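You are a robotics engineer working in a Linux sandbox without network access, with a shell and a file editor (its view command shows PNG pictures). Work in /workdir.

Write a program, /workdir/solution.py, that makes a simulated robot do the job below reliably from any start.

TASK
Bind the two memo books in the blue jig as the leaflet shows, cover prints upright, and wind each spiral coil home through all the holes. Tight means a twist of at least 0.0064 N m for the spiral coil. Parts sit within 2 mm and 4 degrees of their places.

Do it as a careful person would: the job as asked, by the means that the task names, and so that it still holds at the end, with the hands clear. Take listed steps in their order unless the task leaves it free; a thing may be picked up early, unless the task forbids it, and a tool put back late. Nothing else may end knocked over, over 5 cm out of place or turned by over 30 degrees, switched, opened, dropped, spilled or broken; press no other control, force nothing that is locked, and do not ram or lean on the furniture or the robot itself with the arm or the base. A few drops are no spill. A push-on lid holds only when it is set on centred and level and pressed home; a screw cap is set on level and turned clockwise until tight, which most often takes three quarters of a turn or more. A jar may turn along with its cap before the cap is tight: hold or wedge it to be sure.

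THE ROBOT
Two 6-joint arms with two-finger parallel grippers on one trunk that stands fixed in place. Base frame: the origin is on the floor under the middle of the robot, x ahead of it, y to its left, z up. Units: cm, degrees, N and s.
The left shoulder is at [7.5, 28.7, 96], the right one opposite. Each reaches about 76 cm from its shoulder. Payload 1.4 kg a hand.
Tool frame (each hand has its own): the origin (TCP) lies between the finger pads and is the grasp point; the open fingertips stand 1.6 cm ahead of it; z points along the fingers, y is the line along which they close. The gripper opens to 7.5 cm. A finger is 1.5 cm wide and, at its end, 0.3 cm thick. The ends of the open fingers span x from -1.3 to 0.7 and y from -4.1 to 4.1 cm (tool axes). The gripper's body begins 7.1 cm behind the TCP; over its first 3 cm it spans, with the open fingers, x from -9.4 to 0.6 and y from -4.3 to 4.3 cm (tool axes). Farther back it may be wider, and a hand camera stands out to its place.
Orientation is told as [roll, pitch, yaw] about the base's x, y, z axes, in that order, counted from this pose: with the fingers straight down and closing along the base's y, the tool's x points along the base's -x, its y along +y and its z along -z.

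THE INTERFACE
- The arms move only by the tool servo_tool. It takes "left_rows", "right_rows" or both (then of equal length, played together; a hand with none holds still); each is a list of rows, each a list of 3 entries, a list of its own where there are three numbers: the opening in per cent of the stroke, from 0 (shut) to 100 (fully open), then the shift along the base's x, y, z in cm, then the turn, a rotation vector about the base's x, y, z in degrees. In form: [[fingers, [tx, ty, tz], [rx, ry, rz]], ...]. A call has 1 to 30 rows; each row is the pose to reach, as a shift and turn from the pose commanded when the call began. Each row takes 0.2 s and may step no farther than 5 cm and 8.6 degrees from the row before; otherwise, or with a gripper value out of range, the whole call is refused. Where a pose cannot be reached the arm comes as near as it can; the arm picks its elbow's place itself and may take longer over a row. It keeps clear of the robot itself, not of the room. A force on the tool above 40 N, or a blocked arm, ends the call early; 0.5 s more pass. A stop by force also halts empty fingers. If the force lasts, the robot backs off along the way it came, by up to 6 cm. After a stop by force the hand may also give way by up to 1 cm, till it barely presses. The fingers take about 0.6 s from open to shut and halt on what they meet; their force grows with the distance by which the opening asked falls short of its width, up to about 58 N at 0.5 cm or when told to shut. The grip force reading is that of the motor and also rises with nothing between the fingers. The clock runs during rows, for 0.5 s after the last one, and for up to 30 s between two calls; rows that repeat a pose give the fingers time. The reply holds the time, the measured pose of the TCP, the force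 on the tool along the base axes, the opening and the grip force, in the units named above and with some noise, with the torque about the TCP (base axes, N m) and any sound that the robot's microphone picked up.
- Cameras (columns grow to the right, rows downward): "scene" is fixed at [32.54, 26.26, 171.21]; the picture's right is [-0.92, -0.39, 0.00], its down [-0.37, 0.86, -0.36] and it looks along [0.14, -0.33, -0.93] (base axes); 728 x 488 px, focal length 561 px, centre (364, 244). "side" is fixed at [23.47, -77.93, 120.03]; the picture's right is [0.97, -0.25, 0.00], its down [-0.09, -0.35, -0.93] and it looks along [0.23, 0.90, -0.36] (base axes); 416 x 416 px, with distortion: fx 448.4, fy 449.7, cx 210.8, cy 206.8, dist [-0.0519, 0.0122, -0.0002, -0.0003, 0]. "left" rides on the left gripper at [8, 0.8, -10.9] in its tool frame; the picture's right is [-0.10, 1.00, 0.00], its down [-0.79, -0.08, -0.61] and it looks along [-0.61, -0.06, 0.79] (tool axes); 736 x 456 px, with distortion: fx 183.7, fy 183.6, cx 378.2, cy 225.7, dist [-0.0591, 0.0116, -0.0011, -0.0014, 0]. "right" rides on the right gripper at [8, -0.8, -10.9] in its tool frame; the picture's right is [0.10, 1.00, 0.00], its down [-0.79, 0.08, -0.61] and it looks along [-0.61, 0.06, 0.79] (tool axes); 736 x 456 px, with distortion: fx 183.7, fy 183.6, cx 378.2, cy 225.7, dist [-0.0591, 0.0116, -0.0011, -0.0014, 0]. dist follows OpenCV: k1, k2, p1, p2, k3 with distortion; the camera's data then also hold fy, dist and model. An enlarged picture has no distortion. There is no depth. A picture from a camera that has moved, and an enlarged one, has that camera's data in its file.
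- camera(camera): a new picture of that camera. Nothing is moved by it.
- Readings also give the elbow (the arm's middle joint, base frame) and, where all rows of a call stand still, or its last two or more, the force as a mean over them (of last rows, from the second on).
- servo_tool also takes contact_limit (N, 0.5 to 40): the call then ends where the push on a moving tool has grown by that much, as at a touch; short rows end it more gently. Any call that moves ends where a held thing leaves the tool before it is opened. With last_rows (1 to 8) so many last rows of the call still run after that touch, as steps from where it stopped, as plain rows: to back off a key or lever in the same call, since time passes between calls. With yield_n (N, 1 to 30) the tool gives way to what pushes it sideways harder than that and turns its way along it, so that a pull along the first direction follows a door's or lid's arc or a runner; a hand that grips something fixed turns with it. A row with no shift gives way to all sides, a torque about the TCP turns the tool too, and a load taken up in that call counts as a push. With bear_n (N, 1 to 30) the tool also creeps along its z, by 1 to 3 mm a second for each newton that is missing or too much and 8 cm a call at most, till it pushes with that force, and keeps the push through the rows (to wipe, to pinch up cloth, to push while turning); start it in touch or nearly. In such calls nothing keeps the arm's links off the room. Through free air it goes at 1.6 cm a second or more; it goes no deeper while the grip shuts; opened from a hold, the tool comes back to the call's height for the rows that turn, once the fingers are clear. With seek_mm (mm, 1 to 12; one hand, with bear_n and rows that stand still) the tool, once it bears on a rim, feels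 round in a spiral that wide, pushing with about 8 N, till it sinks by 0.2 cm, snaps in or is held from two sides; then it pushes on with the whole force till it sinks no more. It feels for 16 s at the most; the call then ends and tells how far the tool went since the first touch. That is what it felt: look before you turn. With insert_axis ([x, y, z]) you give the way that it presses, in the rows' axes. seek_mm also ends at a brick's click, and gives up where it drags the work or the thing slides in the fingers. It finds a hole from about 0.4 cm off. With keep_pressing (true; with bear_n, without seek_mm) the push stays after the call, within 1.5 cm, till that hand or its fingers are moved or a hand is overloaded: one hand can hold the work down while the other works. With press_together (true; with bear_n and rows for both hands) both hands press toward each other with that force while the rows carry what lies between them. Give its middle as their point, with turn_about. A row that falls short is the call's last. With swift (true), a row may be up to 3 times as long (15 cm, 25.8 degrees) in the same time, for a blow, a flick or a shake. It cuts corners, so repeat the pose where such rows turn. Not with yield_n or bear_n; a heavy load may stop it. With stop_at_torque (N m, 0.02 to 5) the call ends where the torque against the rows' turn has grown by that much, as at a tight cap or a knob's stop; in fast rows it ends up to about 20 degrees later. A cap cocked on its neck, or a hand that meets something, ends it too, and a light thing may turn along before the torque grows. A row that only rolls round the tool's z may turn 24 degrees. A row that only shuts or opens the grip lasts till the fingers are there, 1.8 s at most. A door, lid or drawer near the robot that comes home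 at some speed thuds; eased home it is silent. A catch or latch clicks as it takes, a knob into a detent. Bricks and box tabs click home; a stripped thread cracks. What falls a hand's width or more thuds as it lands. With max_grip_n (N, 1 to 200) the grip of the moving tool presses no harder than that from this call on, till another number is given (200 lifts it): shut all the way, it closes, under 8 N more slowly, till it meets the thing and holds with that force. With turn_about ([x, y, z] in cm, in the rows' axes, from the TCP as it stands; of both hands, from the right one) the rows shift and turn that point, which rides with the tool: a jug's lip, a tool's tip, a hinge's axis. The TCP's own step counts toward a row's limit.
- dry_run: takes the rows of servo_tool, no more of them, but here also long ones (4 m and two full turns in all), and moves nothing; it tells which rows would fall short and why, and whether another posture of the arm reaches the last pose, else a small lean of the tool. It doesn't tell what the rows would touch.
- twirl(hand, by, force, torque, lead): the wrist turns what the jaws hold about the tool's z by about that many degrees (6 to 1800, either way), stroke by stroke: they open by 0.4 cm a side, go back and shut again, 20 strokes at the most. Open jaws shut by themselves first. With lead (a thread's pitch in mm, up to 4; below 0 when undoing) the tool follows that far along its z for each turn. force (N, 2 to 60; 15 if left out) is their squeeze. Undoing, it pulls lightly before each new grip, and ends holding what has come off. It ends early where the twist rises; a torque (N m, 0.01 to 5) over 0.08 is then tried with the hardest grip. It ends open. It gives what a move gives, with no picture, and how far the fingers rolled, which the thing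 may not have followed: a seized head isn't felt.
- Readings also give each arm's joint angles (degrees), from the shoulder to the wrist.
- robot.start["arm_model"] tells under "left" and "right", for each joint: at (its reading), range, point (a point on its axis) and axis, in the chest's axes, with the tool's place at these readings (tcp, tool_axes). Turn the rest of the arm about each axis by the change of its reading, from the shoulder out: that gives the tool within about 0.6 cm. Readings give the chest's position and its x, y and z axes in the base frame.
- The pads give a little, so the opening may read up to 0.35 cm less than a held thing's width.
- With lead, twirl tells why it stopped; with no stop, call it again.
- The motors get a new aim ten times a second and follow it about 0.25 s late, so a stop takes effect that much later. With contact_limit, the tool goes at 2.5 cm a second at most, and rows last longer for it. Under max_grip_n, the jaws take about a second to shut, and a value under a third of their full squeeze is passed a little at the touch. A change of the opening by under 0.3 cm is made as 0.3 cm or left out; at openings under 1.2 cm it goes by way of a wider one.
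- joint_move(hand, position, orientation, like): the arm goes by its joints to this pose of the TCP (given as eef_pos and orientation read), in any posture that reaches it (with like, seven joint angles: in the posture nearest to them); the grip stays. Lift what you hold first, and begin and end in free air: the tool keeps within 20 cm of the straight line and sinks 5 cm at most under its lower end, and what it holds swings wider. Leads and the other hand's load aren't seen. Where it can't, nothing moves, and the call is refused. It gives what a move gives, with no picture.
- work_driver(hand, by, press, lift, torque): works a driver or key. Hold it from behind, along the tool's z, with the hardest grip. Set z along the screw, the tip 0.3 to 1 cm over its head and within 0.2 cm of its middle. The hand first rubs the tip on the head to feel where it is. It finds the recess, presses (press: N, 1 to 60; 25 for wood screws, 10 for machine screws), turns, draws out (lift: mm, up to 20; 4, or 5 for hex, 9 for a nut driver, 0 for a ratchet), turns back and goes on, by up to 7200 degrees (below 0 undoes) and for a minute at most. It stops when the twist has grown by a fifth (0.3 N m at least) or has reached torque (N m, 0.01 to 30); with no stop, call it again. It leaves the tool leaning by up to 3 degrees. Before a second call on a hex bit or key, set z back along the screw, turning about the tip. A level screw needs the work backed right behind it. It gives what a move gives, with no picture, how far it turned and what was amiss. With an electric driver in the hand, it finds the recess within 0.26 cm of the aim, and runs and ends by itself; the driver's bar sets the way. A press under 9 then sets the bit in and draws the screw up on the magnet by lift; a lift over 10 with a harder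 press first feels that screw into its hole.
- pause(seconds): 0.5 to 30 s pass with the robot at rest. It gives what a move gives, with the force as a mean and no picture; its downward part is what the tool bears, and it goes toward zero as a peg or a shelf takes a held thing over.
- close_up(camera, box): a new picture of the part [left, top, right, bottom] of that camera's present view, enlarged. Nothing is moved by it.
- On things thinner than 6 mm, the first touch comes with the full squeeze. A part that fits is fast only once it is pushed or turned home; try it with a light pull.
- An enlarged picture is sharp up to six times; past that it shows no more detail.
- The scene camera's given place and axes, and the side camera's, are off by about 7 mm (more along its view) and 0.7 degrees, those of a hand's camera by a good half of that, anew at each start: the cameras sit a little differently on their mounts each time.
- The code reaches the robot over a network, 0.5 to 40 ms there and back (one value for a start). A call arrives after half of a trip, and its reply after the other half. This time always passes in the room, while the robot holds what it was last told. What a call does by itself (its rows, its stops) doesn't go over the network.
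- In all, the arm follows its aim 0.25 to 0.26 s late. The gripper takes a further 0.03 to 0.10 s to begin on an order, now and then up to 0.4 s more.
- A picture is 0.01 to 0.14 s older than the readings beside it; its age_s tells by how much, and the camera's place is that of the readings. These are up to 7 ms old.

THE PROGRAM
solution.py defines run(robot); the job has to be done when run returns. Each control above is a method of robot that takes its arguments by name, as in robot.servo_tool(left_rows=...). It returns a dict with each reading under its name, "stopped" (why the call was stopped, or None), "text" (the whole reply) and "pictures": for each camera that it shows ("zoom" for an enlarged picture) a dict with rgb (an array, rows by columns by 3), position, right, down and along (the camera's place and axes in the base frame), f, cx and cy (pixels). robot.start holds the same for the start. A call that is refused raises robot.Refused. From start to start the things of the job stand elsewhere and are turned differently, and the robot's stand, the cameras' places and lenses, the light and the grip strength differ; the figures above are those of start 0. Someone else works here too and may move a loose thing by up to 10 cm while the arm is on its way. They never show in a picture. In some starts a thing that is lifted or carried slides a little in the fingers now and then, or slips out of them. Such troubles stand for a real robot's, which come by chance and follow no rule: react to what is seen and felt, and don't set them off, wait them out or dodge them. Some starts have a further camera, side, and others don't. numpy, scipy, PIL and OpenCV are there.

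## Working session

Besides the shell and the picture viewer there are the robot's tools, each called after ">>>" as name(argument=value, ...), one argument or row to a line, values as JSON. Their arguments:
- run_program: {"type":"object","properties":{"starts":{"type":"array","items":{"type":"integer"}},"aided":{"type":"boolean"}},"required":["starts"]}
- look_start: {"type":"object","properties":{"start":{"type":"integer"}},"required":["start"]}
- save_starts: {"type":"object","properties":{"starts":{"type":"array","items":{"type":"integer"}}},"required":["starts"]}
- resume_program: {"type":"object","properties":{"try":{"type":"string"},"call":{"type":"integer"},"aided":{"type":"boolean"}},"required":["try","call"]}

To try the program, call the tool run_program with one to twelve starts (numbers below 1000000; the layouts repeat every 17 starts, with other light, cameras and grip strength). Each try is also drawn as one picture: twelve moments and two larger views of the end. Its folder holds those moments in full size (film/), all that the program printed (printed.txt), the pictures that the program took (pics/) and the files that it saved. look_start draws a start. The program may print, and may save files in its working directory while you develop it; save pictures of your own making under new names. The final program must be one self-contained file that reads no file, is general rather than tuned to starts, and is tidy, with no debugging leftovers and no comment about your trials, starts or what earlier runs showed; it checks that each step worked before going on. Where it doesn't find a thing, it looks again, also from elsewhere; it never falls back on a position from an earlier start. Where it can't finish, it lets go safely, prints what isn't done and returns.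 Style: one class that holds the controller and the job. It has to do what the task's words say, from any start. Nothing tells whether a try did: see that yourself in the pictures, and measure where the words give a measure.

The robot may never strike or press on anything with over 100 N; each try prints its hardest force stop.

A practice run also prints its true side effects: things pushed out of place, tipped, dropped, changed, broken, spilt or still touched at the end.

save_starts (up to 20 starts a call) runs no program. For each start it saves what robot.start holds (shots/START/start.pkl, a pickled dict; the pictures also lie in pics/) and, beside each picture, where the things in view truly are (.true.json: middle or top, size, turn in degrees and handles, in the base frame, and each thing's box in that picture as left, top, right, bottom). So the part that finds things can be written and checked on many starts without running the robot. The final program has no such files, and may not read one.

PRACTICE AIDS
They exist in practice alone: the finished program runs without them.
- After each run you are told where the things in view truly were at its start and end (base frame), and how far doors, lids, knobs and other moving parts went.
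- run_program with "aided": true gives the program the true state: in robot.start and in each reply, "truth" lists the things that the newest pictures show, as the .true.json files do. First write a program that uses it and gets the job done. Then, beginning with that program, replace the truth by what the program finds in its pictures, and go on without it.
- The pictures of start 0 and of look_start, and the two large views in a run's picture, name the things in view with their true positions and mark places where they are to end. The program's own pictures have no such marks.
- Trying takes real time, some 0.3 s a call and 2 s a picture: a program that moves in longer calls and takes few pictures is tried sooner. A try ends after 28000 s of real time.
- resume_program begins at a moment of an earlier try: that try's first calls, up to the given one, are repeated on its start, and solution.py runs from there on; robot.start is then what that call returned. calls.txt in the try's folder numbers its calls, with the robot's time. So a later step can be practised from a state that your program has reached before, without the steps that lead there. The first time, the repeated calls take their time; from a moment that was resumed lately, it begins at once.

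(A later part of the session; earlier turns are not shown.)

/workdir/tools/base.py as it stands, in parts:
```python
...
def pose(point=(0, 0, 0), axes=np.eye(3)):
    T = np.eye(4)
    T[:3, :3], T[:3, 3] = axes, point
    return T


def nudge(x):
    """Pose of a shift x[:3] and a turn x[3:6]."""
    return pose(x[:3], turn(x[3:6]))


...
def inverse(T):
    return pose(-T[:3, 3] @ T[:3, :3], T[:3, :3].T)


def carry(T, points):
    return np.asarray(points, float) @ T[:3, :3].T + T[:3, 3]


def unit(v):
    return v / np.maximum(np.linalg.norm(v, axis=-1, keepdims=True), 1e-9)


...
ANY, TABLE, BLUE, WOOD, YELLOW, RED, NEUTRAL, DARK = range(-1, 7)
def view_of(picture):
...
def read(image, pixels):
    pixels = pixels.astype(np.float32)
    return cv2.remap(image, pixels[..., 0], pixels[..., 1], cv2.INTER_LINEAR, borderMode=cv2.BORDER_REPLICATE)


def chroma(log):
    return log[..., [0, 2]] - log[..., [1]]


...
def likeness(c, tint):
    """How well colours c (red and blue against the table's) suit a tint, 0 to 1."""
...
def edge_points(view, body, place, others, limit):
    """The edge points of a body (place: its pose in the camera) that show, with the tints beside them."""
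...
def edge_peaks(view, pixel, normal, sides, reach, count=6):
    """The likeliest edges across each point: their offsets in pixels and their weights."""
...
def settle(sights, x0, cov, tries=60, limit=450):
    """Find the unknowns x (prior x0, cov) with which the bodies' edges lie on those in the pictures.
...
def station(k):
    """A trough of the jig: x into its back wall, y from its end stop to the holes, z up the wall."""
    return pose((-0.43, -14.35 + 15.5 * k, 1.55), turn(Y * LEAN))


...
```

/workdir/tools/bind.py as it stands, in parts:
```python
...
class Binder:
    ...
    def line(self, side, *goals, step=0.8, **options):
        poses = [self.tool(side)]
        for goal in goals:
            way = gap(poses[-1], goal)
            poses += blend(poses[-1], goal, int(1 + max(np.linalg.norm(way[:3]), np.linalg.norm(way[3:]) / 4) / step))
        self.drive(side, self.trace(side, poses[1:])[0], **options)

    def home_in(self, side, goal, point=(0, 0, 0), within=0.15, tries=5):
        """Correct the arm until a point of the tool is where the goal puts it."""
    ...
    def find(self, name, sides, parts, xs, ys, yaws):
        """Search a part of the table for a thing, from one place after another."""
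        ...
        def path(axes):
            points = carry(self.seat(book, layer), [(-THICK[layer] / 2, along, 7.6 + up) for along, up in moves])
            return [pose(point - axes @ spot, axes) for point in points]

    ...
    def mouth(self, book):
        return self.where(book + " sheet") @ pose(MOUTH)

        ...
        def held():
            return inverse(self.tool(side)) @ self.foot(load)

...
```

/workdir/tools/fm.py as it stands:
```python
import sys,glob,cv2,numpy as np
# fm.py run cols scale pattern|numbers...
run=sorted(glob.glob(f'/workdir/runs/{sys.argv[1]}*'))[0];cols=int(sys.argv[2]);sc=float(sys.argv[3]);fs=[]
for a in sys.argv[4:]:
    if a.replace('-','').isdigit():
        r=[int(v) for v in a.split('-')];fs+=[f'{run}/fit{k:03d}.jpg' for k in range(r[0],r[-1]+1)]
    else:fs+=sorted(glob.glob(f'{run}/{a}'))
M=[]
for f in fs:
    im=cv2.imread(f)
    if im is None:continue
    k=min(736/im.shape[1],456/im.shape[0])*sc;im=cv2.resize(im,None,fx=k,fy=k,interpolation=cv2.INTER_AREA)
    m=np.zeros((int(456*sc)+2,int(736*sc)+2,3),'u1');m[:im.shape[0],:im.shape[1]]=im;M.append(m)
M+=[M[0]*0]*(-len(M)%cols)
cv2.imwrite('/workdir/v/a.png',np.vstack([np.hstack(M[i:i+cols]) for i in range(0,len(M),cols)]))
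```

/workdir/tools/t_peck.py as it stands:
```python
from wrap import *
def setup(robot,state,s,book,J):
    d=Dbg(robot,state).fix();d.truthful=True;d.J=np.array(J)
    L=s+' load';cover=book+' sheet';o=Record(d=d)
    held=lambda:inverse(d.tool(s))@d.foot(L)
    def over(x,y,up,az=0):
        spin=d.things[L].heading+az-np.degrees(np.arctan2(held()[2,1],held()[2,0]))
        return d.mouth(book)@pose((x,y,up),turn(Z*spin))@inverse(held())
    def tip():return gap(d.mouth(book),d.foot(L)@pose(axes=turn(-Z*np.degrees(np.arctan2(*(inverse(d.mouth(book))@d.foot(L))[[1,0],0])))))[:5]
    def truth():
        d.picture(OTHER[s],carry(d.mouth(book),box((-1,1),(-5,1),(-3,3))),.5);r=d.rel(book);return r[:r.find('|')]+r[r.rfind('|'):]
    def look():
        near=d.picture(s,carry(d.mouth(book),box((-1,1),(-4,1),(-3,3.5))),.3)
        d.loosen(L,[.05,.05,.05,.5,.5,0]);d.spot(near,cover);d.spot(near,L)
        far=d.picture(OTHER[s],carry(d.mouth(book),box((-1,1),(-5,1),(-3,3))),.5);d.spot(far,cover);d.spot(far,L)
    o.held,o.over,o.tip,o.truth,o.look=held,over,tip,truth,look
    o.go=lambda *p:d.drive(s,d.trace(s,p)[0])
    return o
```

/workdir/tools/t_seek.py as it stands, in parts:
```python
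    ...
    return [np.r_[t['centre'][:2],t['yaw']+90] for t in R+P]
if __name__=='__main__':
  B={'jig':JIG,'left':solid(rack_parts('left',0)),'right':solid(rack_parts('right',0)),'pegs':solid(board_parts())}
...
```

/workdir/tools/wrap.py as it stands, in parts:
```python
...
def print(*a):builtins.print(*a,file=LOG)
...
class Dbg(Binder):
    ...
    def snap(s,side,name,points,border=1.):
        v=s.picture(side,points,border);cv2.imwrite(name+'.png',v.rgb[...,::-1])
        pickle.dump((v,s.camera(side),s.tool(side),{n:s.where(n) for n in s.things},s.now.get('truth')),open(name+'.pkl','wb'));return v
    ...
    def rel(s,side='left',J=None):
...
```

```bash
cd /workdir; cat >> tools/t_peck.py <<'E'
def true_tip(d,s,book):
    """true bottom of the coil relative to the true top corner of the stack, using the coil's tilt"""
    T=pose(d.J)@station(1 if book=='left' else 0);o=''
    for t in d.now.get('truth',[]):
        c=carry(inverse(T),t['centre'])
        if t['name']=='spiral coil' and abs(c[1]-12.75)<4 and abs(c[0])<4:
            a=np.radians(t['tilt']-15);o+=f"true {c-4.9*np.array([np.sin(a),0,np.cos(a)])-(-.7,12.78+(book=='right')*.08,7.6)} tilt {t['tilt']} yaw {t['yaw']}"
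    for t in d.now.get('truth',[]):
        c=carry(inverse(T),t['centre'])
        if t['name']=='front cover' and abs(c[1]-6.4)<4 and abs(c[0])<4:o+=f" | f {c-[0,6.35,3.8]} {t['tilt']}"
    return o
E
cat > solution.py <<'E'
import sys; sys.path.insert(0,'/workdir/tools')
from t_peck import *
def run(robot):
    s=book='right';o=setup(robot,'/workdir/runs/050_start5/state443.pkl',s,book,(52,-.5,74));d=o.d
    def T():o.truth();return true_tip(d,s,book)
    print(o.tip(),T())
    for depth,span in((-.3,.3),(-.38,.3)):
        d.line(s,o.over(.05-span,-span,.5),step=.3);d.home_in(s,o.over(.05-span,-span,.4),point=o.held()[:3,3],tries=2);print('hover',o.tip(),T())
        d.line(s,o.over(.05-span,-span,depth),step=.15);print('down',o.tip(),T())
        for k,x in enumerate(np.arange(.05-span,span,.075)):
            o.go(*[o.over(x,y*(-1)**k,depth) for y in np.linspace(-span,span,7)[1:]]);print(k,o.tip(),T())
            d.snap('left',f'r{d.n}',carry(d.mouth(book),box((-1,1),(-1,1),(-1,1.5))),.5)
            if o.tip()[2]<-.25:return
        d.line(s,o.over(*o.tip()[:2],.8),step=.2);print('up',o.tip(),T());o.look();print('looked',o.tip())
E
```

```text
(no output)
```

>>> resume_program(
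  try="050_start5",
  call=443,
  aided=true,
)

```text
start 5: the program ran to its end; ended at 864 s after 69 calls; force stops 0; side effects: w coil is still touched; picture: runs/052_start5/film.png
truly, at the start (base frame, cm): back board middle [39.0, 19.5, 78.4], turned -77.0 degrees; squared block middle [35.5, 18.7, 78.4], turned -77.0 degrees; ruled block middle [32.0, 17.8, 78.4], turned -77.0 degrees; front cover middle [28.4, 17.0, 78.4], turned -77.0 degrees; back board middle [39.1, -16.3, 78.4], turned -82.0 degrees; squared block middle [35.5, -16.8, 78.4], turned -82.0 degrees; ruled block middle [32.0, -17.3, 78.4], turned -82.0 degrees; front cover middle [28.4, -17.8, 78.4], turned -82.0 degrees; spiral coil middle [41.0, 4.0, 80.1], turned -84.0 degrees; spiral coil middle [41.8, -4.0, 80.1], turned -84.0 degrees; sheet rack middle [33.8, -17.1, 75.3], turned -82.0 degrees; sheet rack middle [33.7, 18.2, 75.3], turned -77.0 degrees; peg board middle [41.4, 0.0, 76.1], turned -84.0 degrees; leaflet middle [66.7, 9.0, 87.3], turned -90.0 degrees
truly, at the end (base frame, cm): back board middle [52.4, 7.1, 79.3], turned -90.0 degrees; squared block middle [52.1, 7.0, 79.4], turned -90.0 degrees; ruled block middle [51.7, 7.0, 79.5], turned -90.0 degrees; front cover middle [51.4, 7.0, 79.6], turned -90.0 degrees; back board middle [52.4, -8.4, 79.3], turned -90.0 degrees; squared block middle [52.1, -8.3, 79.4], turned -90.0 degrees; ruled block middle [51.7, -8.4, 79.5], turned -90.0 degrees; front cover middle [51.4, -8.4, 79.6], turned -90.0 degrees; spiral coil middle [52.3, 13.3, 81.0], turned -77.0 degrees; spiral coil middle [54.7, -2.1, 88.6], turned -65.0 degrees; leaflet middle [66.7, 9.0, 87.3], turned -90.0 degrees; peg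 board middle [41.4, -0.1, 76.1], turned -84.0 degrees; sheet rack middle [33.7, 18.2, 75.3], turned -77.0 degrees; sheet rack middle [33.4, -17.2, 75.3], turned -83.0 degrees
```

```bash
cd /workdir; cat runs/052*/log.txt | sed 's/  */ /g' | cut -c1-170
```

```text
[-0.18 -0.07 0.11 -0.12 0.46] true [-0.26 -0.21 0.16] tilt 16 yaw -66.0 | f [-1.21 0.1 0.07] 15
hover [-0.36 -0.38 0.16 -0.24 0.42] true [-0.58 -0.51 0.17] tilt 16 yaw -66.0 | f [-1.21 0.1 0.07] 15
down [-0.22 -0.32 -0.02 0.2 -0.29] true [-0.34 -0.51 0.01] tilt 15 yaw -66.0 | f [-1.21 0.1 0.07] 16
0 [-0.19 0.09 -0.13 -0.12 0.15] true [-0.15 -0.31 0.06] tilt 15 yaw -66.0 | f [-1.21 0.1 0.07] 15
1 [ 0.08 -0.18 -0. 0.3 -0.8 ] true [-0.05 -0.31 0.08] tilt 15 yaw -66.0 | f [-1.21 0.1 0.07] 15
2 [-0.11 0.2 -0.14 0.14 0. ] true [-0.05 -0.31 0.08] tilt 15 yaw -66.0 | f [-1.21 0.1 0.07] 15
3 [ 0.08 -0.06 0.01 0.43 -0.33] true [-0.05 -0.21 0.08] tilt 15 yaw -65.0 | f [-1.21 0.1 0.07] 15
4 [ 0.05 0.16 -0.1 0.04 -0.13] true [ 0.07 -0.21 0.01] tilt 15 yaw -66.0 | f [-1.21 0.1 0.07] 15
5 [ 0.25 -0.16 0.01 0.06 -0.35] true [ 0.07 -0.21 0.01] tilt 15 yaw -66.0 | f [-1.21 0.1 0.07] 15
6 [ 0.2 0.32 -0.12 0.11 -0.21] true [ 0.26 -0.21 0.07] tilt 15 yaw -65.0 | f [-1.21 0.1 0.07] 15
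7 [ 0.36 -0.01 0.04 0.46 -0.43] true [ 0.26 -0.21 0.07] tilt 15 yaw -65.0 | f [-1.21 0.1 0.07] 15
up [ 0.38 0.05 0.93 0.14 -0.31] true [ 0.22 -0.11 0.99] tilt 15 yaw -65.0 | f [-1.21 0.1 0.07] 15
 fit237 r right sheet [ 0.04 -0.12 0.02 -0.29 -0.09 0.02] sd [3.29 1.13 2.06 1.31 3.74 2.11] share 0.91 surprise 1 
 fit238 r right load [ 0.01 -0.01 0.02 0.01 0.19 -0. ] sd [0.09 0.03 0.04 0.52 0.58 4.46] share 0.61 surprise 0 
 fit239 l right sheet [-0.01 -0.01 -0.01 0.08 -0.07 -0.04] sd [0.96 3.81 0.42 0.84 0.46 1.9 ] share 0.56 surprise 0 
 fit240 l right load [-0.09 0.09 0.07 0.09 -0.13 0.02] sd [0.04 0.18 0.01 0.53 0.58 4.47] share 0.78 surprise 1 
looked [ 0.24 0.09 1.02 0.4 -0.18]
hover [-0.15 -0.44 0.19 -0.13 0.14] true [-0.15 -0.61 0.06] tilt 15 yaw -65.0 | f [-1.21 0.1 0.07] 15
down [-0.18 -0.08 0.07 0.32 -0.46] true [-0.05 -0.51 0.08] tilt 15 yaw -65.0 | f [-1.21 0.1 0.07] 15
0 [-0.08 0.05 -0.03 0.18 -0.31] true [ 0.04 -0.41 0.11] tilt 15 yaw -66.0 | f [-1.21 0.1 0.07] 15
1 [ 0.04 -0.21 0.09 0.34 -0.76] true [ 0.03 -0.41 0.08] tilt 14 yaw -65.0 | f [-1.21 0.1 0.07] 15
2 [-0.03 0.08 -0.01 -0. -0.34] true [ 0.07 -0.41 0.01] tilt 15 yaw -65.0 | f [-1.21 0.1 0.07] 15
3 [ 0.13 -0.14 0.11 0.42 -0.76] true [ 0.16 -0.41 0.01] tilt 14 yaw -65.0 | f [-1.21 0.1 0.07] 16
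4 [ 0.12 0.22 -0.04 0.1 -0.2 ] true [ 0.26 -0.31 0.07] tilt 15 yaw -65.0 | f [-1.21 0.1 0.07] 16
5 [ 0.29 -0.08 0.12 0.27 -0.48] true [ 0.26 -0.21 0.07] tilt 15 yaw -65.0 | f [-1.21 0.1 0.07] 16
6 [ 0.36 0.34 0.02 0.23 -0.39] true [ 0.48 -0.11 0.02] tilt 15 yaw -65.0 | f [-1.21 0.1 0.07] 15
7 [ 0.52 0.03 0.12 0.5 -0.84] true [ 0.57 -0.11 0.02] tilt 14 yaw -65.0 | f [-1.21 0.1 0.07] 15
up [ 0.4 0.13 0.9 0.18 -0.1 ] true [ 0.35 -0.11 0.92] tilt 15 yaw -65.0 | f [-1.21 0.1 0.07] 15
 fit241 r right sheet [-0.03 0.09 0.02 0.12 0.04 0.15] sd [3.26 1.15 2.03 1.32 3.73 2.11] share 0.95 surprise 0 
 fit242 r right load [ 0.01 0. 0.01 -0.07 0.31 0. ] sd [0.09 0.03 0.04 0.53 0.54 4.46] share 0.60 surprise 0 
 fit243 l right sheet [-0.03 -0.02 -0.01 -0. -0.01 -0.02] sd [0.95 3.83 0.43 0.86 0.46 1.86] share 0.62 surprise 0 
 fit244 l right load [-0.05 0.05 0.03 -0.06 -0.21 0.01] sd [0.04 0.19 0.01 0.52 0.56 4.47] share 0.80 surprise 1 
looked [ 0.36 0.03 0.89 -0.08 -0.13]
```

```bash
cd /workdir; cat > solution.py <<'E'
import sys; sys.path.insert(0,'/workdir/tools')
from t_peck import *
def run(robot):
    s=book='right';o=setup(robot,'/workdir/runs/050_start5/state443.pkl',s,book,(52,-.5,74));d=o.d
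    def T():o.truth();return true_tip(d,s,book)+d.rel(book)[d.rel(book).find('| b'):][:24]
    for depth,span in((-.3,.65),(-.38,.65)):
        d.line(s,o.over(-.35,-.3,.5),step=.3);d.home_in(s,o.over(-.35,-.3,.4),point=o.held()[:3,3],tries=2);print('hover',o.tip(),T())
        d.line(s,o.over(-.35,-.3,depth),step=.15);print('down',o.tip(),T());y0=-.3;Z0=[o.tip()[2]]
        for k,x in enumerate(np.arange(-.35,.35,.06)):
            y1=span*(-1)**k
            o.go(*[o.over(x,y,depth) for y in np.linspace(y0,y1,12)[1:]]);y0=y1;print(k,o.tip(),T())
            if o.tip()[2]<-.27:
                d.line(s,o.over(o.tip()[0],0,-.4),step=.15);print('centre',o.tip(),T())
                d.line(s,o.over(o.tip()[0],0,.5),step=.2);print('lift',o.tip(),T());return
        d.line(s,o.over(*o.tip()[:2],.8),step=.2);print('up',o.tip(),T());o.look();print('looked',o.tip())
E
```

```text
(no output)
```

>>> resume_program(
  try="050_start5",
  call=443,
  aided=true,
)

```text
start 5: the program ran to its end; ended at 842 s after 24 calls; force stops 0; side effects: w coil is still touched; picture: runs/053_start5/film.png
truly, at the start (base frame, cm): back board middle [39.0, 19.5, 78.4], turned -77.0 degrees; squared block middle [35.5, 18.7, 78.4], turned -77.0 degrees; ruled block middle [32.0, 17.8, 78.4], turned -77.0 degrees; front cover middle [28.4, 17.0, 78.4], turned -77.0 degrees; back board middle [39.1, -16.3, 78.4], turned -82.0 degrees; squared block middle [35.5, -16.8, 78.4], turned -82.0 degrees; ruled block middle [32.0, -17.3, 78.4], turned -82.0 degrees; front cover middle [28.4, -17.8, 78.4], turned -82.0 degrees; spiral coil middle [41.0, 4.0, 80.1], turned -84.0 degrees; spiral coil middle [41.8, -4.0, 80.1], turned -84.0 degrees; sheet rack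 middle [33.8, -17.1, 75.3], turned -82.0 degrees; sheet rack middle [33.7, 18.2, 75.3], turned -77.0 degrees; peg board middle [41.4, 0.0, 76.1], turned -84.0 degrees; leaflet middle [66.7, 9.0, 87.3], turned -90.0 degrees
truly, at the end (base frame, cm): back board middle [52.4, 7.1, 79.3], turned -90.0 degrees; squared block middle [52.1, 7.0, 79.4], turned -90.0 degrees; ruled block middle [51.7, 7.0, 79.5], turned -90.0 degrees; front cover middle [51.4, 7.0, 79.6], turned -90.0 degrees; back board middle [52.4, -8.3, 79.3], turned -90.0 degrees; squared block middle [52.1, -8.4, 79.4], turned -90.0 degrees; ruled block middle [51.7, -8.4, 79.5], turned -90.0 degrees; front cover middle [51.6, -8.4, 80.5], turned -89.0 degrees; spiral coil middle [52.3, 13.3, 81.0], turned -77.0 degrees; spiral coil middle [54.2, -2.0, 88.4], turned -64.0 degrees; leaflet middle [66.7, 9.0, 87.3], turned -90.0 degrees; peg board middle [41.4, -0.1, 76.1], turned -84.0 degrees; sheet rack middle [33.7, 18.2, 75.3], turned -77.0 degrees; sheet rack middle [33.4, -17.2, 75.3], turned -83.0 degrees
```

```bash
cd /workdir; cat runs/053*/log.txt | sed 's/  */ /g' | cut -c1-170
```

```text
hover [-0.38 -0.29 0.13 -0.15 0.25] true [-0.39 -0.41 0.2 ] tilt 15 yaw -66.0 | f [-1.21 0.1 0.07] 15| b [-0.17 0.1 0.04] 
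down [-0.36 -0.22 -0.02 0.15 -0.29] true [-0.46 -0.41 0.08] tilt 15 yaw -66.0 | f [-1.21 0.1 0.07] 15| b [-0.17 0.1 0.04] 
0 [-0.22 0.38 -0.11 -0.01 -0.04] true [-0.15 -0.01 0.06] tilt 15 yaw -66.0 | f [-1.21 0.1 0.07] 15| b [-0.17 0.1 0.04] 
1 [-0.04 0.05 -0.02 0.67 -0.77] true [-0.16 -0.11 0.03] tilt 14 yaw -65.0 | f [-1.21 0.1 0.07] 15| b [-0.17 0.1 0.04] 
2 [-0.08 0.47 -0.22 0.03 0.07] true [-0.03 0.09 -0.01] tilt 15 yaw -66.0 | f [-1.21 0.1 0.07] 16| b [-0.17 0.1 0.04] 
3 [ 0.03 0.03 -0.21 0.82 -0.54] true [-0.07 -0.11 -0.23] tilt 15 yaw -64.0 | f [-1.21 0.1 0.07] 15| b [-0.17 0.2 0.04] 
4 [-0. 0.5 -0.21 -0.09 0.11] true [-0.09 0.09 -0.11] tilt 16 yaw -64.0 | f [-1.26 0.2 0.26] 16| b [-0.17 0.2 0.04] 
5 [ 0.09 0. -0.21 0.71 -0.27] true [-0.07 -0.11 -0.23] tilt 15 yaw -63.0 | f [-1.21 0.1 0.07] 15| b [-0.17 0.2 0.04] 
6 [-0.01 0.44 -0.29 0.09 -0.05] true [-0.06 0.09 -0.21] tilt 16 yaw -64.0 | f [-1.24 0.1 0.16] 16| b [-0.17 0.2 0.04] 
centre [ 0.13 0.07 -0.24 0.28 -0.64] true [-0.05 -0.01 -0.33] tilt 15 yaw -64.0 | f [-1.21 0.1 0.07] 15| b [-0.17 0.2 0.04] 
lift [0.03 0.13 0.55 0.07 0.24] true [-0.17 -0.01 0.59] tilt 16 yaw -64.0 | f [-1.25 0.1 0.99] 16| b [-0.17 0.2 0.04] 
```

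```bash
cd /workdir; sed -n '/squared block of the left/,/TROUBLE/p' runs/050_start1/log.txt | grep -v travel | cut -c1-150; python3 tools/fm.py 050_start1 3 0.7 49-52 140-141
```

```text
== step laying the squared block of the left book call 95 t=154.4
   plan left 1 0.01 (-14, (28, 1, np.float64(5.2272008800590655)))
   fit44 l left rack [-0.07 -0.11  0.04 -0.19  0.36 -0.45] sd [0.01 0.01 0.02 0.14 0.11 0.07] share 0.66 surprise 1 
   fit45 l left rack [ 0.05 -0.01 -0.   -0.01 -0.04  0.03] sd [0.01 0.01 0.01 0.13 0.09 0.07] share 0.65 surprise 0 
== closing left call 101 t=165.5
   width 0.34 held [-0.26 -0.05  0.01 -0.27  0.7   0.27]
== lifted left call 103 t=170.3
   fit46 l jig [ 0.1  -0.2   0.38 -0.55 -0.15 -0.26] sd [0.03 0.02 0.17 0.65 0.51 0.12] share 0.64 surprise 2 
   fit47 r jig [ 0.02  0.04  0.01 -0.22  0.03  0.01] sd [0.17 0.15 0.16 0.25 0.41 0.33] share 0.43 surprise 1 
   fit48 r left load [-0.06 -0.38  0.27  0.53  0.3   0.23] sd [0.12 0.17 0.15 0.29 0.26 0.23] share 1.00 surprise 2 
   fit49 r jig [ 0.01  0.01 -0.02 -0.12 -0.06 -0.03] sd [0.13 0.12 0.13 0.21 0.39 0.27] share 0.36 surprise 0 
   fit50 r left load [-0.   -0.38  0.14 -0.06 -0.15 -0.32] sd [0.13 0.18 0.17 0.29 0.26 0.22] share 1.00 surprise 1 
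   fit51 l jig [ 0.09  0.1   0.04 -0.11  0.04  0.08] sd [0.03 0.03 0.26 1.06 0.49 0.14] share 0.62 surprise 2 
   fit52 l left load [ 0.01  0.16 -0.16 -0.1  -0.09  0.23] sd [0.13 0.55 0.85 4.15 0.93 0.58] share 0.18 surprise 3 BAD
== over left call 109 t=175.2
   fit53 r jig [ 0.01 -0.   -0.01 -0.08 -0.08  0.04] sd [0.11 0.1  0.12 0.2  0.36 0.22] share 0.33 surprise 0 
   fit54 r left load [ 0.03  0.45  0.1   6.1   0.57 -1.77] sd [0.26 0.4  0.37 0.48 0.39 0.41] share 0.92 surprise 33 
   down [ -0.16   0.12   1.48   5.79 -28.96  -0.38] floor 0.19
   fit55 r jig [ 0.02  0.   -0.02 -0.03  0.   -0.  ] sd [0.13 0.12 0.13 0.21 0.39 0.26] share 0.34 surprise 0 
   fit56 r left load [-0.04 -0.26  0.03  0.28 -0.15  0.88] sd [0.13 0.19 0.18 0.29 0.28 0.24] share 0.99 surprise 6 
   fit57 l jig [-0.    0.05 -0.04  0.04  0.09 -0.01] sd [0.03 0.02 0.18 0.74 0.44 0.11] share 0.66 surprise 0 
   fit58 l left load [-0.    0.24 -0.25 -0.09 -0.22  0.44] sd [0.08 0.44 0.54 3.4  0.68 0.45] share 0.28 surprise 8 BAD
== over left call 119 t=187.3
   fit59 r jig [ 0.01 -0.01 -0.02 -0.04 -0.05 -0.04] sd [0.11 0.1  0.11 0.2  0.36 0.21] share 0.34 surprise 0 
   fit60 r left load [ 0.    0.37  0.12  4.85  0.55 -1.33] sd [0.21 0.32 0.29 0.42 0.39 0.3 ] share 0.99 surprise 20 
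   down [ -0.34  -0.07   1.8    3.9  -28.84  -0.39] floor 0.19
   fit61 r jig [ 0.01  0.01 -0.   -0.02 -0.01 -0.  ] sd [0.13 0.12 0.12 0.21 0.38 0.25] share 0.33 surprise 0 
   fit62 r left load [-0.02 -0.22 -0.1   0.13 -0.29  1.07] sd [0.14 0.2  0.18 0.3  0.29 0.24] share 0.99 surprise 10 
   fit63 l jig [-0.01  0.02 -0.04  0.04  0.04  0.02] sd [0.03 0.02 0.15 0.64 0.4  0.1 ] share 0.74 surprise 0 
   fit64 l left load [-0.    0.25 -0.27 -0.11 -0.39  0.53] sd [0.07 0.36 0.39 2.97 0.6  0.43] share 0.28 surprise 11 BAD
== over left call 127 t=197.4
   fit65 r jig [ 0.03 -0.01  0.01 -0.03 -0.05 -0.04] sd [0.11 0.11 0.12 0.2  0.36 0.22] share 0.34 surprise 0 
   fit66 r left load [ 0.02  0.36  0.12  4.98  0.46 -1.26] sd [0.21 0.33 0.3  0.43 0.4  0.3 ] share 0.98 surprise 18 
   down [ -0.35  -0.01   1.77   4.17 -29.06  -0.43] floor 0.19
   TROUBLE a sheet doesn't go down into the left trough
```

View /workdir/v/a.png

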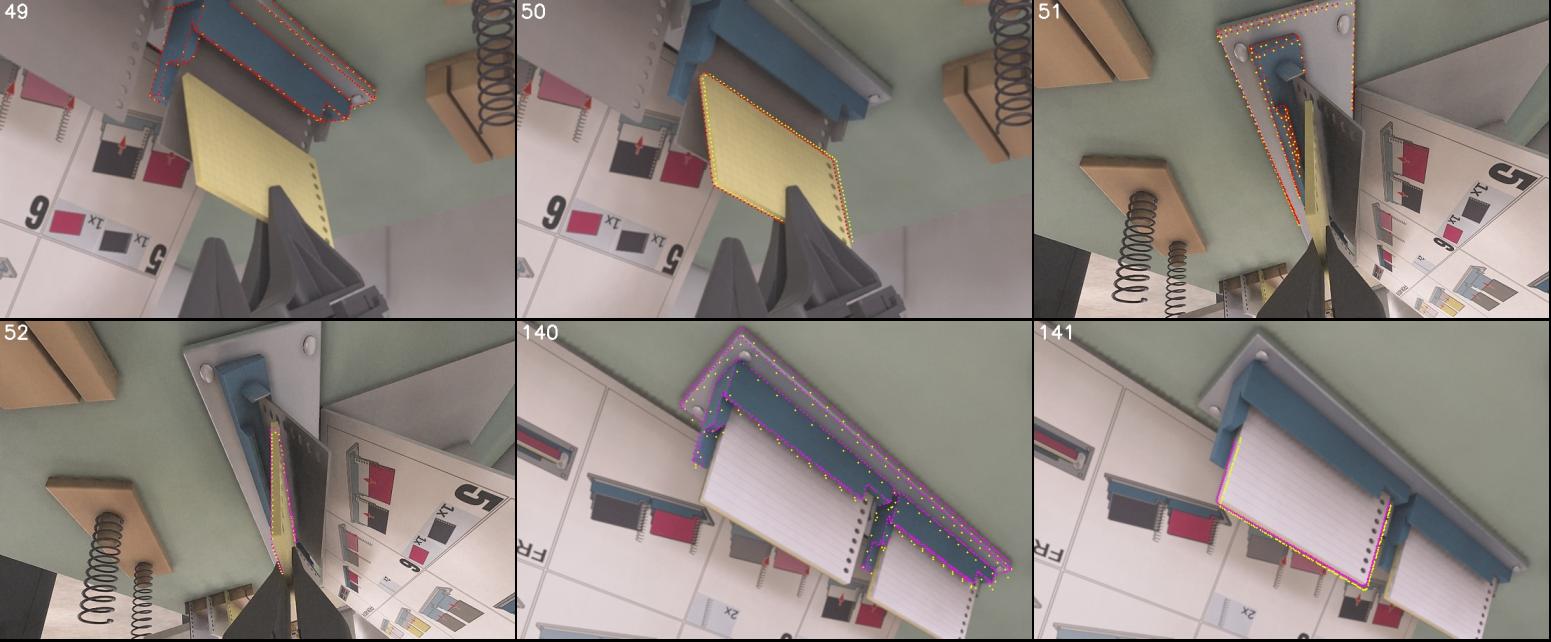

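```bash
cd /workdir; cat > tools/cases.py <<'E'
import pickle,glob,sys
sys.path.insert(0,'/workdir/tools')
import base
from base import *
np.set_printoptions(precision=2,suppress=True,linewidth=200)
def load(run,k,blur=0,noise=0):
    f=glob.glob(f'/workdir/runs/{run}*/case{k:03d}.pkl')
    if not f:return None
    v,body,T0,T,hiding,search,name=pickle.load(open(f[0],'rb'))
    rgb=cv2.imdecode(v['rgb'],1)
    if blur:rgb=np.clip(cv2.GaussianBlur(rgb.astype('f4'),(0,0),blur)+np.random.default_rng(k).normal(0,noise,rgb.shape),0,255).astype('u1')
    w=base.view_of(dict(rgb=rgb,right=X,down=Y,along=Z,position=[0,0,0],f=1,cx=0,cy=0))
    for n in('place','dist','f','centre','size','table','side'):setattr(w,n,v[n])
    return Record(view=w,body=body,T0=T0,T=T,hiding=hiding,search=search,name=name,k=k)
def fit(c,T0=None):
    T0=c.T0 if T0 is None else T0
    pivot=pose(c.body.point.mean(0)*(1-(c.body.wire>0)*(X+Y)))
    v,G,share=base.settle([(c.view,c.body,lambda v:T0@pivot@nudge(v)@inverse(pivot),lambda v:c.hiding)],np.zeros(6),c.search)
    return v,G,share,T0@pivot@nudge(v)@inverse(pivot)
E
python3 - <<'E'
import sys;sys.path.insert(0,'/workdir/tools')
from cases import *
for run,ks in(('050_start1',(1,2,5,10,44,48,50,140,141)),('050_start5',(1,2,5,10,44,48,50)),('050_start7',(1,2,5,10)),('050_start8',(1,2,5,10)),('046',(200,201,202,203))):
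  for k in ks:
    c=load(run,k)
    if c is None:continue
    g=c.view.rgb.astype('f4').mean(2)
    hp=g-cv2.GaussianBlur(g,(0,0),1.5)
    def gr(s):
        b=cv2.GaussianBlur(g,(0,0),s);return np.hypot(cv2.Sobel(b,-1,1,0),cv2.Sobel(b,-1,0,1))/8
    g1,g2=gr(.7),gr(2.5);m=(g2>np.percentile(g2,98))&(g2>=cv2.dilate(g2,np.ones((3,3)))*.93)
    r=np.median(g1[m]/g2[m])
    # ratio^2=(s2+2.5^2+c)/(s2+.7^2+c)
    s2=(2.5**2-r*r*.49)/(r*r-1)-.45
    print(run,k,c.view.side,c.name,c.view.rgb.shape[:2],'f %.0f'%c.view.f[0],'mean %.0f noise %.2f blur %.2f'%(g.mean(),1.48*np.median(abs(hp)),np.sqrt(max(s2,0))),'grad med %.2f'%np.median(g1))
E
```

```text
050_start1 1 left other (454, 736) f 616 mean 118 noise 1.72 blur 0.00 grad med 0.84
050_start1 2 right other (454, 736) f 620 mean 117 noise 1.09 blur 0.84 grad med 0.54
050_start1 5 left jig (454, 736) f 358 mean 113 noise 1.84 blur 0.00 grad med 1.00
050_start1 10 right jig (454, 736) f 368 mean 114 noise 1.01 blur 0.77 grad med 0.64
050_start1 44 left left rack (454, 736) f 333 mean 110 noise 1.78 blur 0.34 grad med 1.00
050_start1 48 right left load (454, 736) f 1108 mean 104 noise 0.98 blur 0.91 grad med 0.58
050_start1 50 right left load (454, 736) f 1113 mean 100 noise 0.97 blur 0.89 grad med 0.59
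050_start1 140 right jig (454, 736) f 748 mean 130 noise 1.02 blur 0.97 grad med 0.63
050_start1 141 right right sheet (454, 736) f 748 mean 130 noise 1.02 blur 0.97 grad med 0.63
050_start5 1 left other (454, 736) f 624 mean 96 noise 1.17 blur 0.00 grad med 0.57
050_start5 2 right other (454, 736) f 617 mean 133 noise 1.44 blur 0.48 grad med 0.72
050_start5 5 left jig (454, 736) f 353 mean 106 noise 1.28 blur 0.00 grad med 0.75
050_start5 10 right jig (454, 736) f 362 mean 102 noise 1.51 blur 0.38 grad med 0.87
050_start5 44 right right load (454, 736) f 274 mean 97 noise 1.54 blur 0.40 grad med 0.87
050_start5 48 right jig (454, 736) f 739 mean 97 noise 1.36 blur 0.46 grad med 0.77
050_start5 50 left left rack (454, 736) f 366 mean 89 noise 1.16 blur 0.28 grad med 0.67
050_start7 1 left other (454, 736) f 623 mean 111 noise 1.49 blur 0.73 grad med 0.67
050_start7 2 right other (454, 736) f 624 mean 121 noise 1.25 blur 0.06 grad med 0.60
050_start7 5 left jig (454, 736) f 356 mean 119 noise 1.44 blur 0.72 grad med 0.81
050_start7 10 right jig (454, 736) f 368 mean 119 noise 1.43 blur 0.00 grad med 0.82
050_start8 1 left other (454, 736) f 616 mean 115 noise 1.78 blur 0.48 grad med 0.87
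050_start8 2 right other (454, 736) f 618 mean 115 noise 1.77 blur 0.55 grad med 0.86
050_start8 5 left jig (454, 736) f 355 mean 116 noise 1.79 blur 0.52 grad med 0.95
050_start8 10 right jig (454, 736) f 366 mean 106 noise 1.84 blur 0.46 grad med 1.03
046 200 right left load (454, 736) f 992 mean 160 noise 1.63 blur 0.43 grad med 0.78
046 201 left left sheet (454, 736) f 822 mean 141 noise 0.86 blur 0.50 grad med 0.51
046 202 left left load (454, 736) f 822 mean 141 noise 0.86 blur 0.50 grad med 0.51
```

```bash
cd /workdir; cat >> tools/cases.py <<'E'
def show(c,T,name='/workdir/v/a.png',scale=2,crop=None,ret=False):
    point,pixel,normal,sides=base.edge_points(c.view,c.body,T,c.hiding,450)
    off,w=base.edge_peaks(c.view,pixel,normal,sides,6)
    im=cv2.resize(((c.view.rgb/255.)**.8*255).astype('u1'),None,fx=scale,fy=scale,interpolation=cv2.INTER_CUBIC)
    tot=(w*np.exp(-.5*(off/.9)**2)).sum(1)
    for p,n,o,ww,t in zip(pixel,normal,off,w,tot):
        q=lambda p:tuple(np.round((p+.5)*scale-.5).astype(int).tolist())
        cv2.circle(im,q(p),2,(0,255,0) if t>.15 else (255,0,0),-1)
        if t<=.15 and ww[0]>.15:cv2.line(im,q(p),q(p+o[0]*n),(255,255,0),1)
    if crop:im=im[crop[1]*scale:crop[3]*scale,crop[0]*scale:crop[2]*scale]
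    if ret:return im
    cv2.imwrite(name,im[...,::-1])
E
python3 - <<'E'
import sys;sys.path.insert(0,'/workdir/tools')
from cases import *
c=load('050_start1',140);a=show(c,c.T,ret=True,crop=(220,0,736,380))
c=load('050_start5',81);b=show(c,c.T,ret=True,crop=(180,0,560,380))
cv2.imwrite('v/a.png',np.hstack([a,b])[...,::-1])
E
```

```text
(no output)
```

View /workdir/v/a.png

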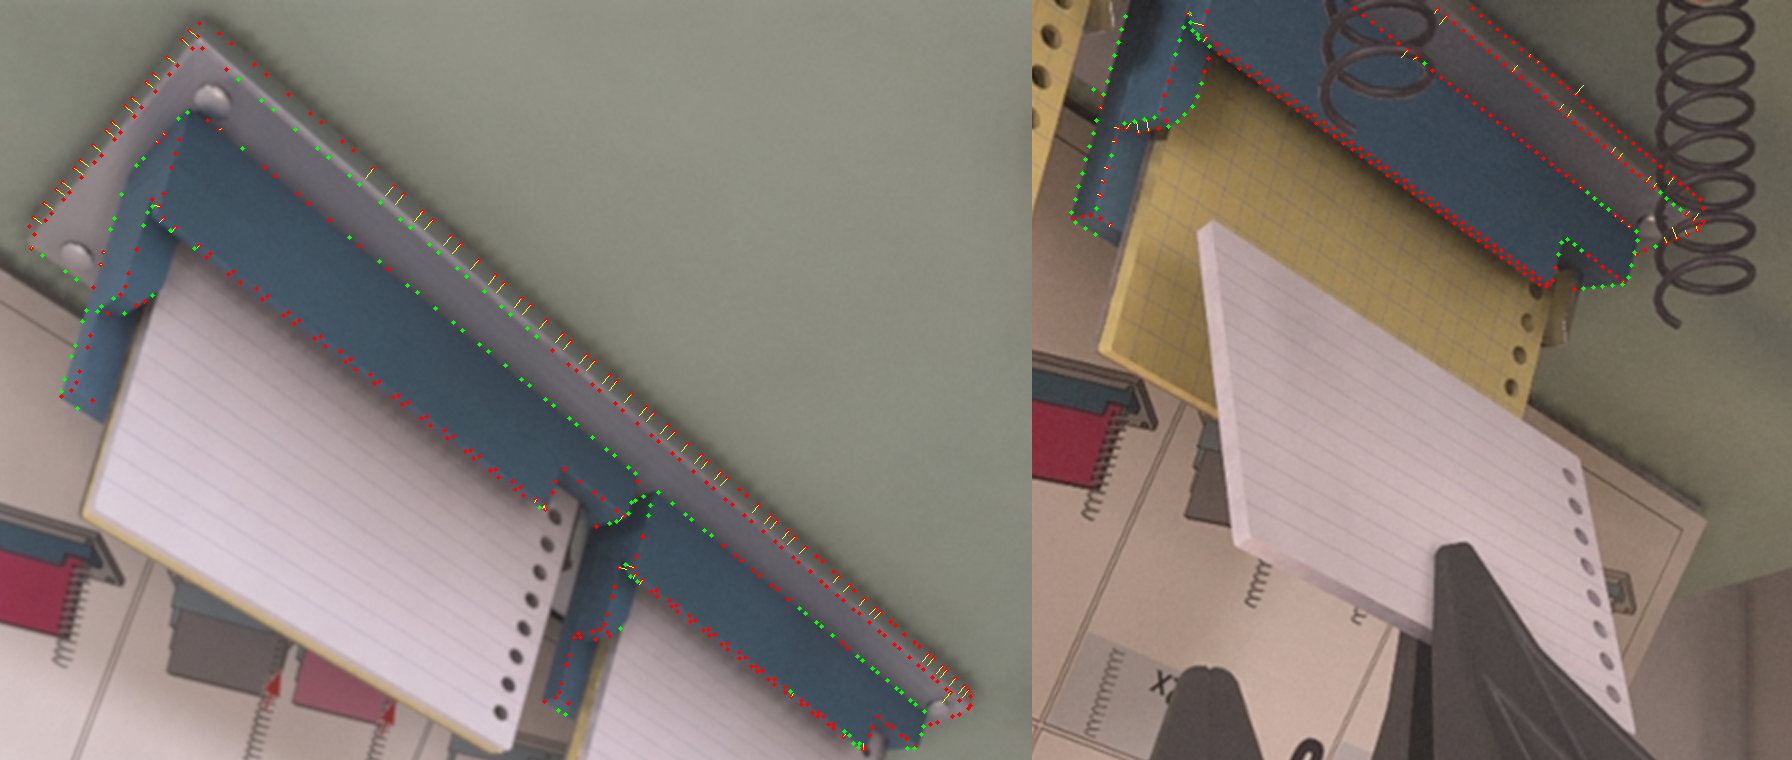

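```bash
cd /workdir; cp tools/base.py tools/base_v1.py; cat > tools/t_edge.py <<'E'
import sys;sys.path.insert(0,'/workdir/tools')
from cases import *
import collections,time
P=Record(old=1,cw=1.,fl=2.,soft=.08,raw=1,local=0.)
old_peaks=base.edge_peaks
def edge_peaks(view, pixel, normal, sides, reach, count=6):
    if P.old:return old_peaks(view,pixel,normal,sides,reach,count)
    steps = np.arange(-reach - 4, reach + 5.0)
    line = pixel[:, None] + steps[:, None] * normal[:, None]
    run = (normal[:, ::-1] * [-1, 1])[:, None]
    if not hasattr(view,'soft'):
        view.soft=cv2.GaussianBlur(view.rgb.astype(np.float32)+6,(0,0),.8)
        view.grain=np.median(np.linalg.norm(view.soft[::4,2::4][:,:180]-view.soft[::4,0:-2:4][:,:180],axis=2))
    shade = sum(read(view.soft, line + k * run) for k in (-3, -1.5, 0, 1.5, 3)) / 5
    colour=np.log(shade)
    d=shade[:, 2:] - shade[:, :-2];m=unit(shade[:,1:-1]);lum=(d*m).sum(2,keepdims=True)
    rise = np.linalg.norm(lum*m+P.cw*(d-lum*m), axis=2)
    level=shade.mean(2)
    if not P.raw:rise=rise/level[:,1:-1]*100;level=level*0+100
    before, here, after = rise[:, 2:-4], rise[:, 3:-3], rise[:, 4:-2]
    floor = P.fl*view.grain+P.local*np.minimum(rise[:,:-6],rise[:,6:])
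    weight = ((here >= after) & (here > before)) * np.clip((here - floor) / (here + P.soft*level[:,4:-4]), 0, 1)
    c, brighter = chroma(colour) - view.table, (colour[:, 7:-1] - colour[:, 1:-7]).mean(2)
    for side, sign, near, far in ((sides[0], 1, c[:, 1:-7], c[:, 7:-1]), (sides[1], -1, c[:, 7:-1], c[:, 1:-7])):
        weight[side == DARK] *= sign * brighter[side == DARK] > 0
        for tint in set(side) - {ANY, DARK}:
            rows = side == tint
            weight[rows] *= P.least + (1-P.least) * likeness(near[rows], tint)
            rows &= sides[0] != sides[1]
            if tint != NEUTRAL:
                weight[rows] *= 1 - 0.8 * likeness(far[rows], tint)
    offset = steps[4:-4] + np.clip(0.5 * (before - after) / np.minimum(before - 2 * here + after, -1e-6), -0.5, 0.5)
    best = np.argsort(-weight, 1)[:, :count]
    return np.take_along_axis(offset, best, 1), np.take_along_axis(weight, best, 1)
P.least=.1
base.edge_peaks=edge_peaks
def kind(c):
    n=c.name.split()[-1]
    if n=='load':n+='-coil' if c.body.wire else '-own' if c.name.startswith(c.view.side) else '-far'
    return n
def bench(sel):
    R=collections.defaultdict(list)
    for run,k in sel:
        c=load(run,k)
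        if c is None:continue
        v,G,s,T=fit(c)
        b=load(run,k,1.1,1.);vb,Gb,sb,_=fit(b)
        sw=fit(c,pose(np.array([2.2,1.8,0])*(-1)**k)@c.T0)[2] if np.sqrt(np.diag(c.search)[:3]).max()<.9 else np.nan
        R[kind(c)].append((s,sb,sw,np.linalg.norm((vb-v)[:3]),np.linalg.norm(v[:3])))
    o=''
    for n,r in sorted(R.items()):
        r=np.array(r);o+=f'\n   {n:9s}{len(r):3d} share {np.percentile(r[:,0],[10,50])} blur {np.percentile(r[:,1],[10,50])} wrong {np.nanpercentile(r[:,2],[50,95])} dv {np.percentile(r[:,3],[50,90])} v {np.percentile(r[:,4],[50,90])}'
    return o
SEL=[('050_start1',k) for k in range(1,160,2)]+[('050_start5',k) for k in range(2,310,3)]
if __name__=='__main__':
    for a in sys.argv[1:]:
        P.__dict__.update(eval(f'dict({a})'));t=time.time();print(a,bench(SEL),'%.0fs'%(time.time()-t),flush=True)
E
(OMP_NUM_THREADS=1 python3 tools/t_edge.py old=1 old=0,cw=2 > v/e1.txt 2>&1 &) ; OMP_NUM_THREADS=1 python3 tools/t_edge.py old=0,cw=1 old=0,cw=2,local=.5 > v/e2.txt 2>&1; sleep 5; cat v/e1.txt v/e2.txt | grep -v -e Warn -e '^ *return'
```

```text
old=1 
   board      4 share [0.58 0.76] blur [0.4  0.56] wrong [0.08 0.7 ] dv [0.01 0.03] v [0.18 0.57]
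   coil       9 share [0.53 0.63] blur [0.47 0.57] wrong [0.14 0.28] dv [0.01 0.01] v [0.02 0.07]
   jig       72 share [0.27 0.54] blur [0.17 0.4 ] wrong [0.09 0.6 ] dv [0.02 0.05] v [0.13 0.57]
   load-coil 12 share [0.19 0.7 ] blur [0.15 0.62] wrong [0.07 0.15] dv [0.01 0.04] v [0.05 0.26]
   load-far  22 share [0.79 0.94] blur [0.71 0.85] wrong [0.31 0.46] dv [0.03 0.07] v [0.25 0.39]
   load-own   8 share [0.2  0.32] blur [0.14 0.15] wrong [0.05 0.27] dv [0.03 0.06] v [0.28 0.33]
   other      4 share [0.62 0.76] blur [0.58 0.7 ] wrong [0.22 0.47] dv [0.02 0.03] v [0.34 0.93]
   rack      13 share [0.57 0.67] blur [0.4  0.52] wrong [0.09 0.28] dv [0.01 0.02] v [0.13 0.29]
   sheet     29 share [0.4  0.89] blur [0.36 0.8 ] wrong [0.23 0.6 ] dv [0.02 0.19] v [0.1  0.43] 34s
old=0,cw=2 
   board      4 share [0.87 0.89] blur [0.84 0.89] wrong [0.1 0.8] dv [0. 0.] v [0.22 0.59]
   coil       9 share [0.61 0.73] blur [0.6  0.68] wrong [0.17 0.39] dv [0.01 0.05] v [0.03 0.09]
   jig       72 share [0.55 0.69] blur [0.49 0.63] wrong [0.09 0.73] dv [0.01 0.08] v [0.11 0.59]
   load-coil 12 share [0.32 0.8 ] blur [0.24 0.78] wrong [0.08 0.17] dv [0.01 0.05] v [0.04 0.26]
   load-far  22 share [0.91 0.98] blur [0.87 0.96] wrong [0.32 0.44] dv [0.01 0.02] v [0.26 0.39]
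   load-own   8 share [0.62 0.76] blur [0.48 0.62] wrong [0.06 0.38] dv [0.03 0.06] v [0.29 0.44]
   other      4 share [0.62 0.75] blur [0.6  0.74] wrong [0.24 0.46] dv [0. 0.] v [0.34 0.93]
   rack      13 share [0.65 0.76] blur [0.59 0.73] wrong [0.09 0.52] dv [0.01 0.01] v [0.13 0.29]
   sheet     29 share [0.49 0.94] blur [0.69 0.91] wrong [0.26 0.64] dv [0.01 0.06] v [0.11 0.42] 36s
old=0,cw=1 
   board      4 share [0.83 0.87] blur [0.71 0.78] wrong [0.09 0.76] dv [0.02 0.06] v [0.21 0.59]
   coil       9 share [0.62 0.72] blur [0.6  0.68] wrong [0.18 0.27] dv [0.01 0.02] v [0.02 0.07]
   jig       72 share [0.52 0.66] blur [0.46 0.6 ] wrong [0.09 0.73] dv [0.02 0.05] v [0.12 0.62]
   load-coil 12 share [0.34 0.79] blur [0.23 0.78] wrong [0.06 0.15] dv [0.01 0.04] v [0.04 0.26]
   load-far  22 share [0.87 0.95] blur [0.82 0.93] wrong [0.33 0.47] dv [0.01 0.03] v [0.26 0.39]
   load-own   8 share [0.6  0.68] blur [0.34 0.51] wrong [0.07 0.32] dv [0.03 0.07] v [0.29 0.44]
   other      4 share [0.62 0.76] blur [0.61 0.74] wrong [0.23 0.46] dv [0. 0.] v [0.34 0.93]
   rack      13 share [0.61 0.76] blur [0.56 0.72] wrong [0.09 0.51] dv [0.01 0.01] v [0.13 0.29]
   sheet     29 share [0.49 0.93] blur [0.65 0.88] wrong [0.26 0.62] dv [0.01 0.16] v [0.1  0.44] 35s
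old=0,cw=2,local=.5 
   board      4 share [0.86 0.89] blur [0.82 0.86] wrong [0.07 0.77] dv [0. 0.] v [0.22 0.59]
   coil       9 share [0.58 0.7 ] blur [0.59 0.67] wrong [0.13 0.41] dv [0.01 0.03] v [0.03 0.07]
   jig       72 share [0.5  0.65] blur [0.43 0.59] wrong [0.08 0.72] dv [0.01 0.09] v [0.11 0.62]
   load-coil 12 share [0.25 0.78] blur [0.22 0.77] wrong [0.06 0.13] dv [0.01 0.04] v [0.04 0.26]
   load-far  22 share [0.9  0.98] blur [0.83 0.96] wrong [0.32 0.41] dv [0.01 0.02] v [0.25 0.39]
   load-own   8 share [0.58 0.7 ] blur [0.31 0.55] wrong [0.05 0.37] dv [0.03 0.07] v [0.29 0.44]
   other      4 share [0.6  0.75] blur [0.57 0.72] wrong [0.21 0.44] dv [0. 0.] v [0.34 0.93]
   rack      13 share [0.6  0.76] blur [0.56 0.71] wrong [0.09 0.56] dv [0.01 0.01] v [0.13 0.29]
   sheet     29 share [0.47 0.93] blur [0.68 0.9 ] wrong [0.25 0.68] dv [0.01 0.1 ] v [0.1  0.42] 35s
```

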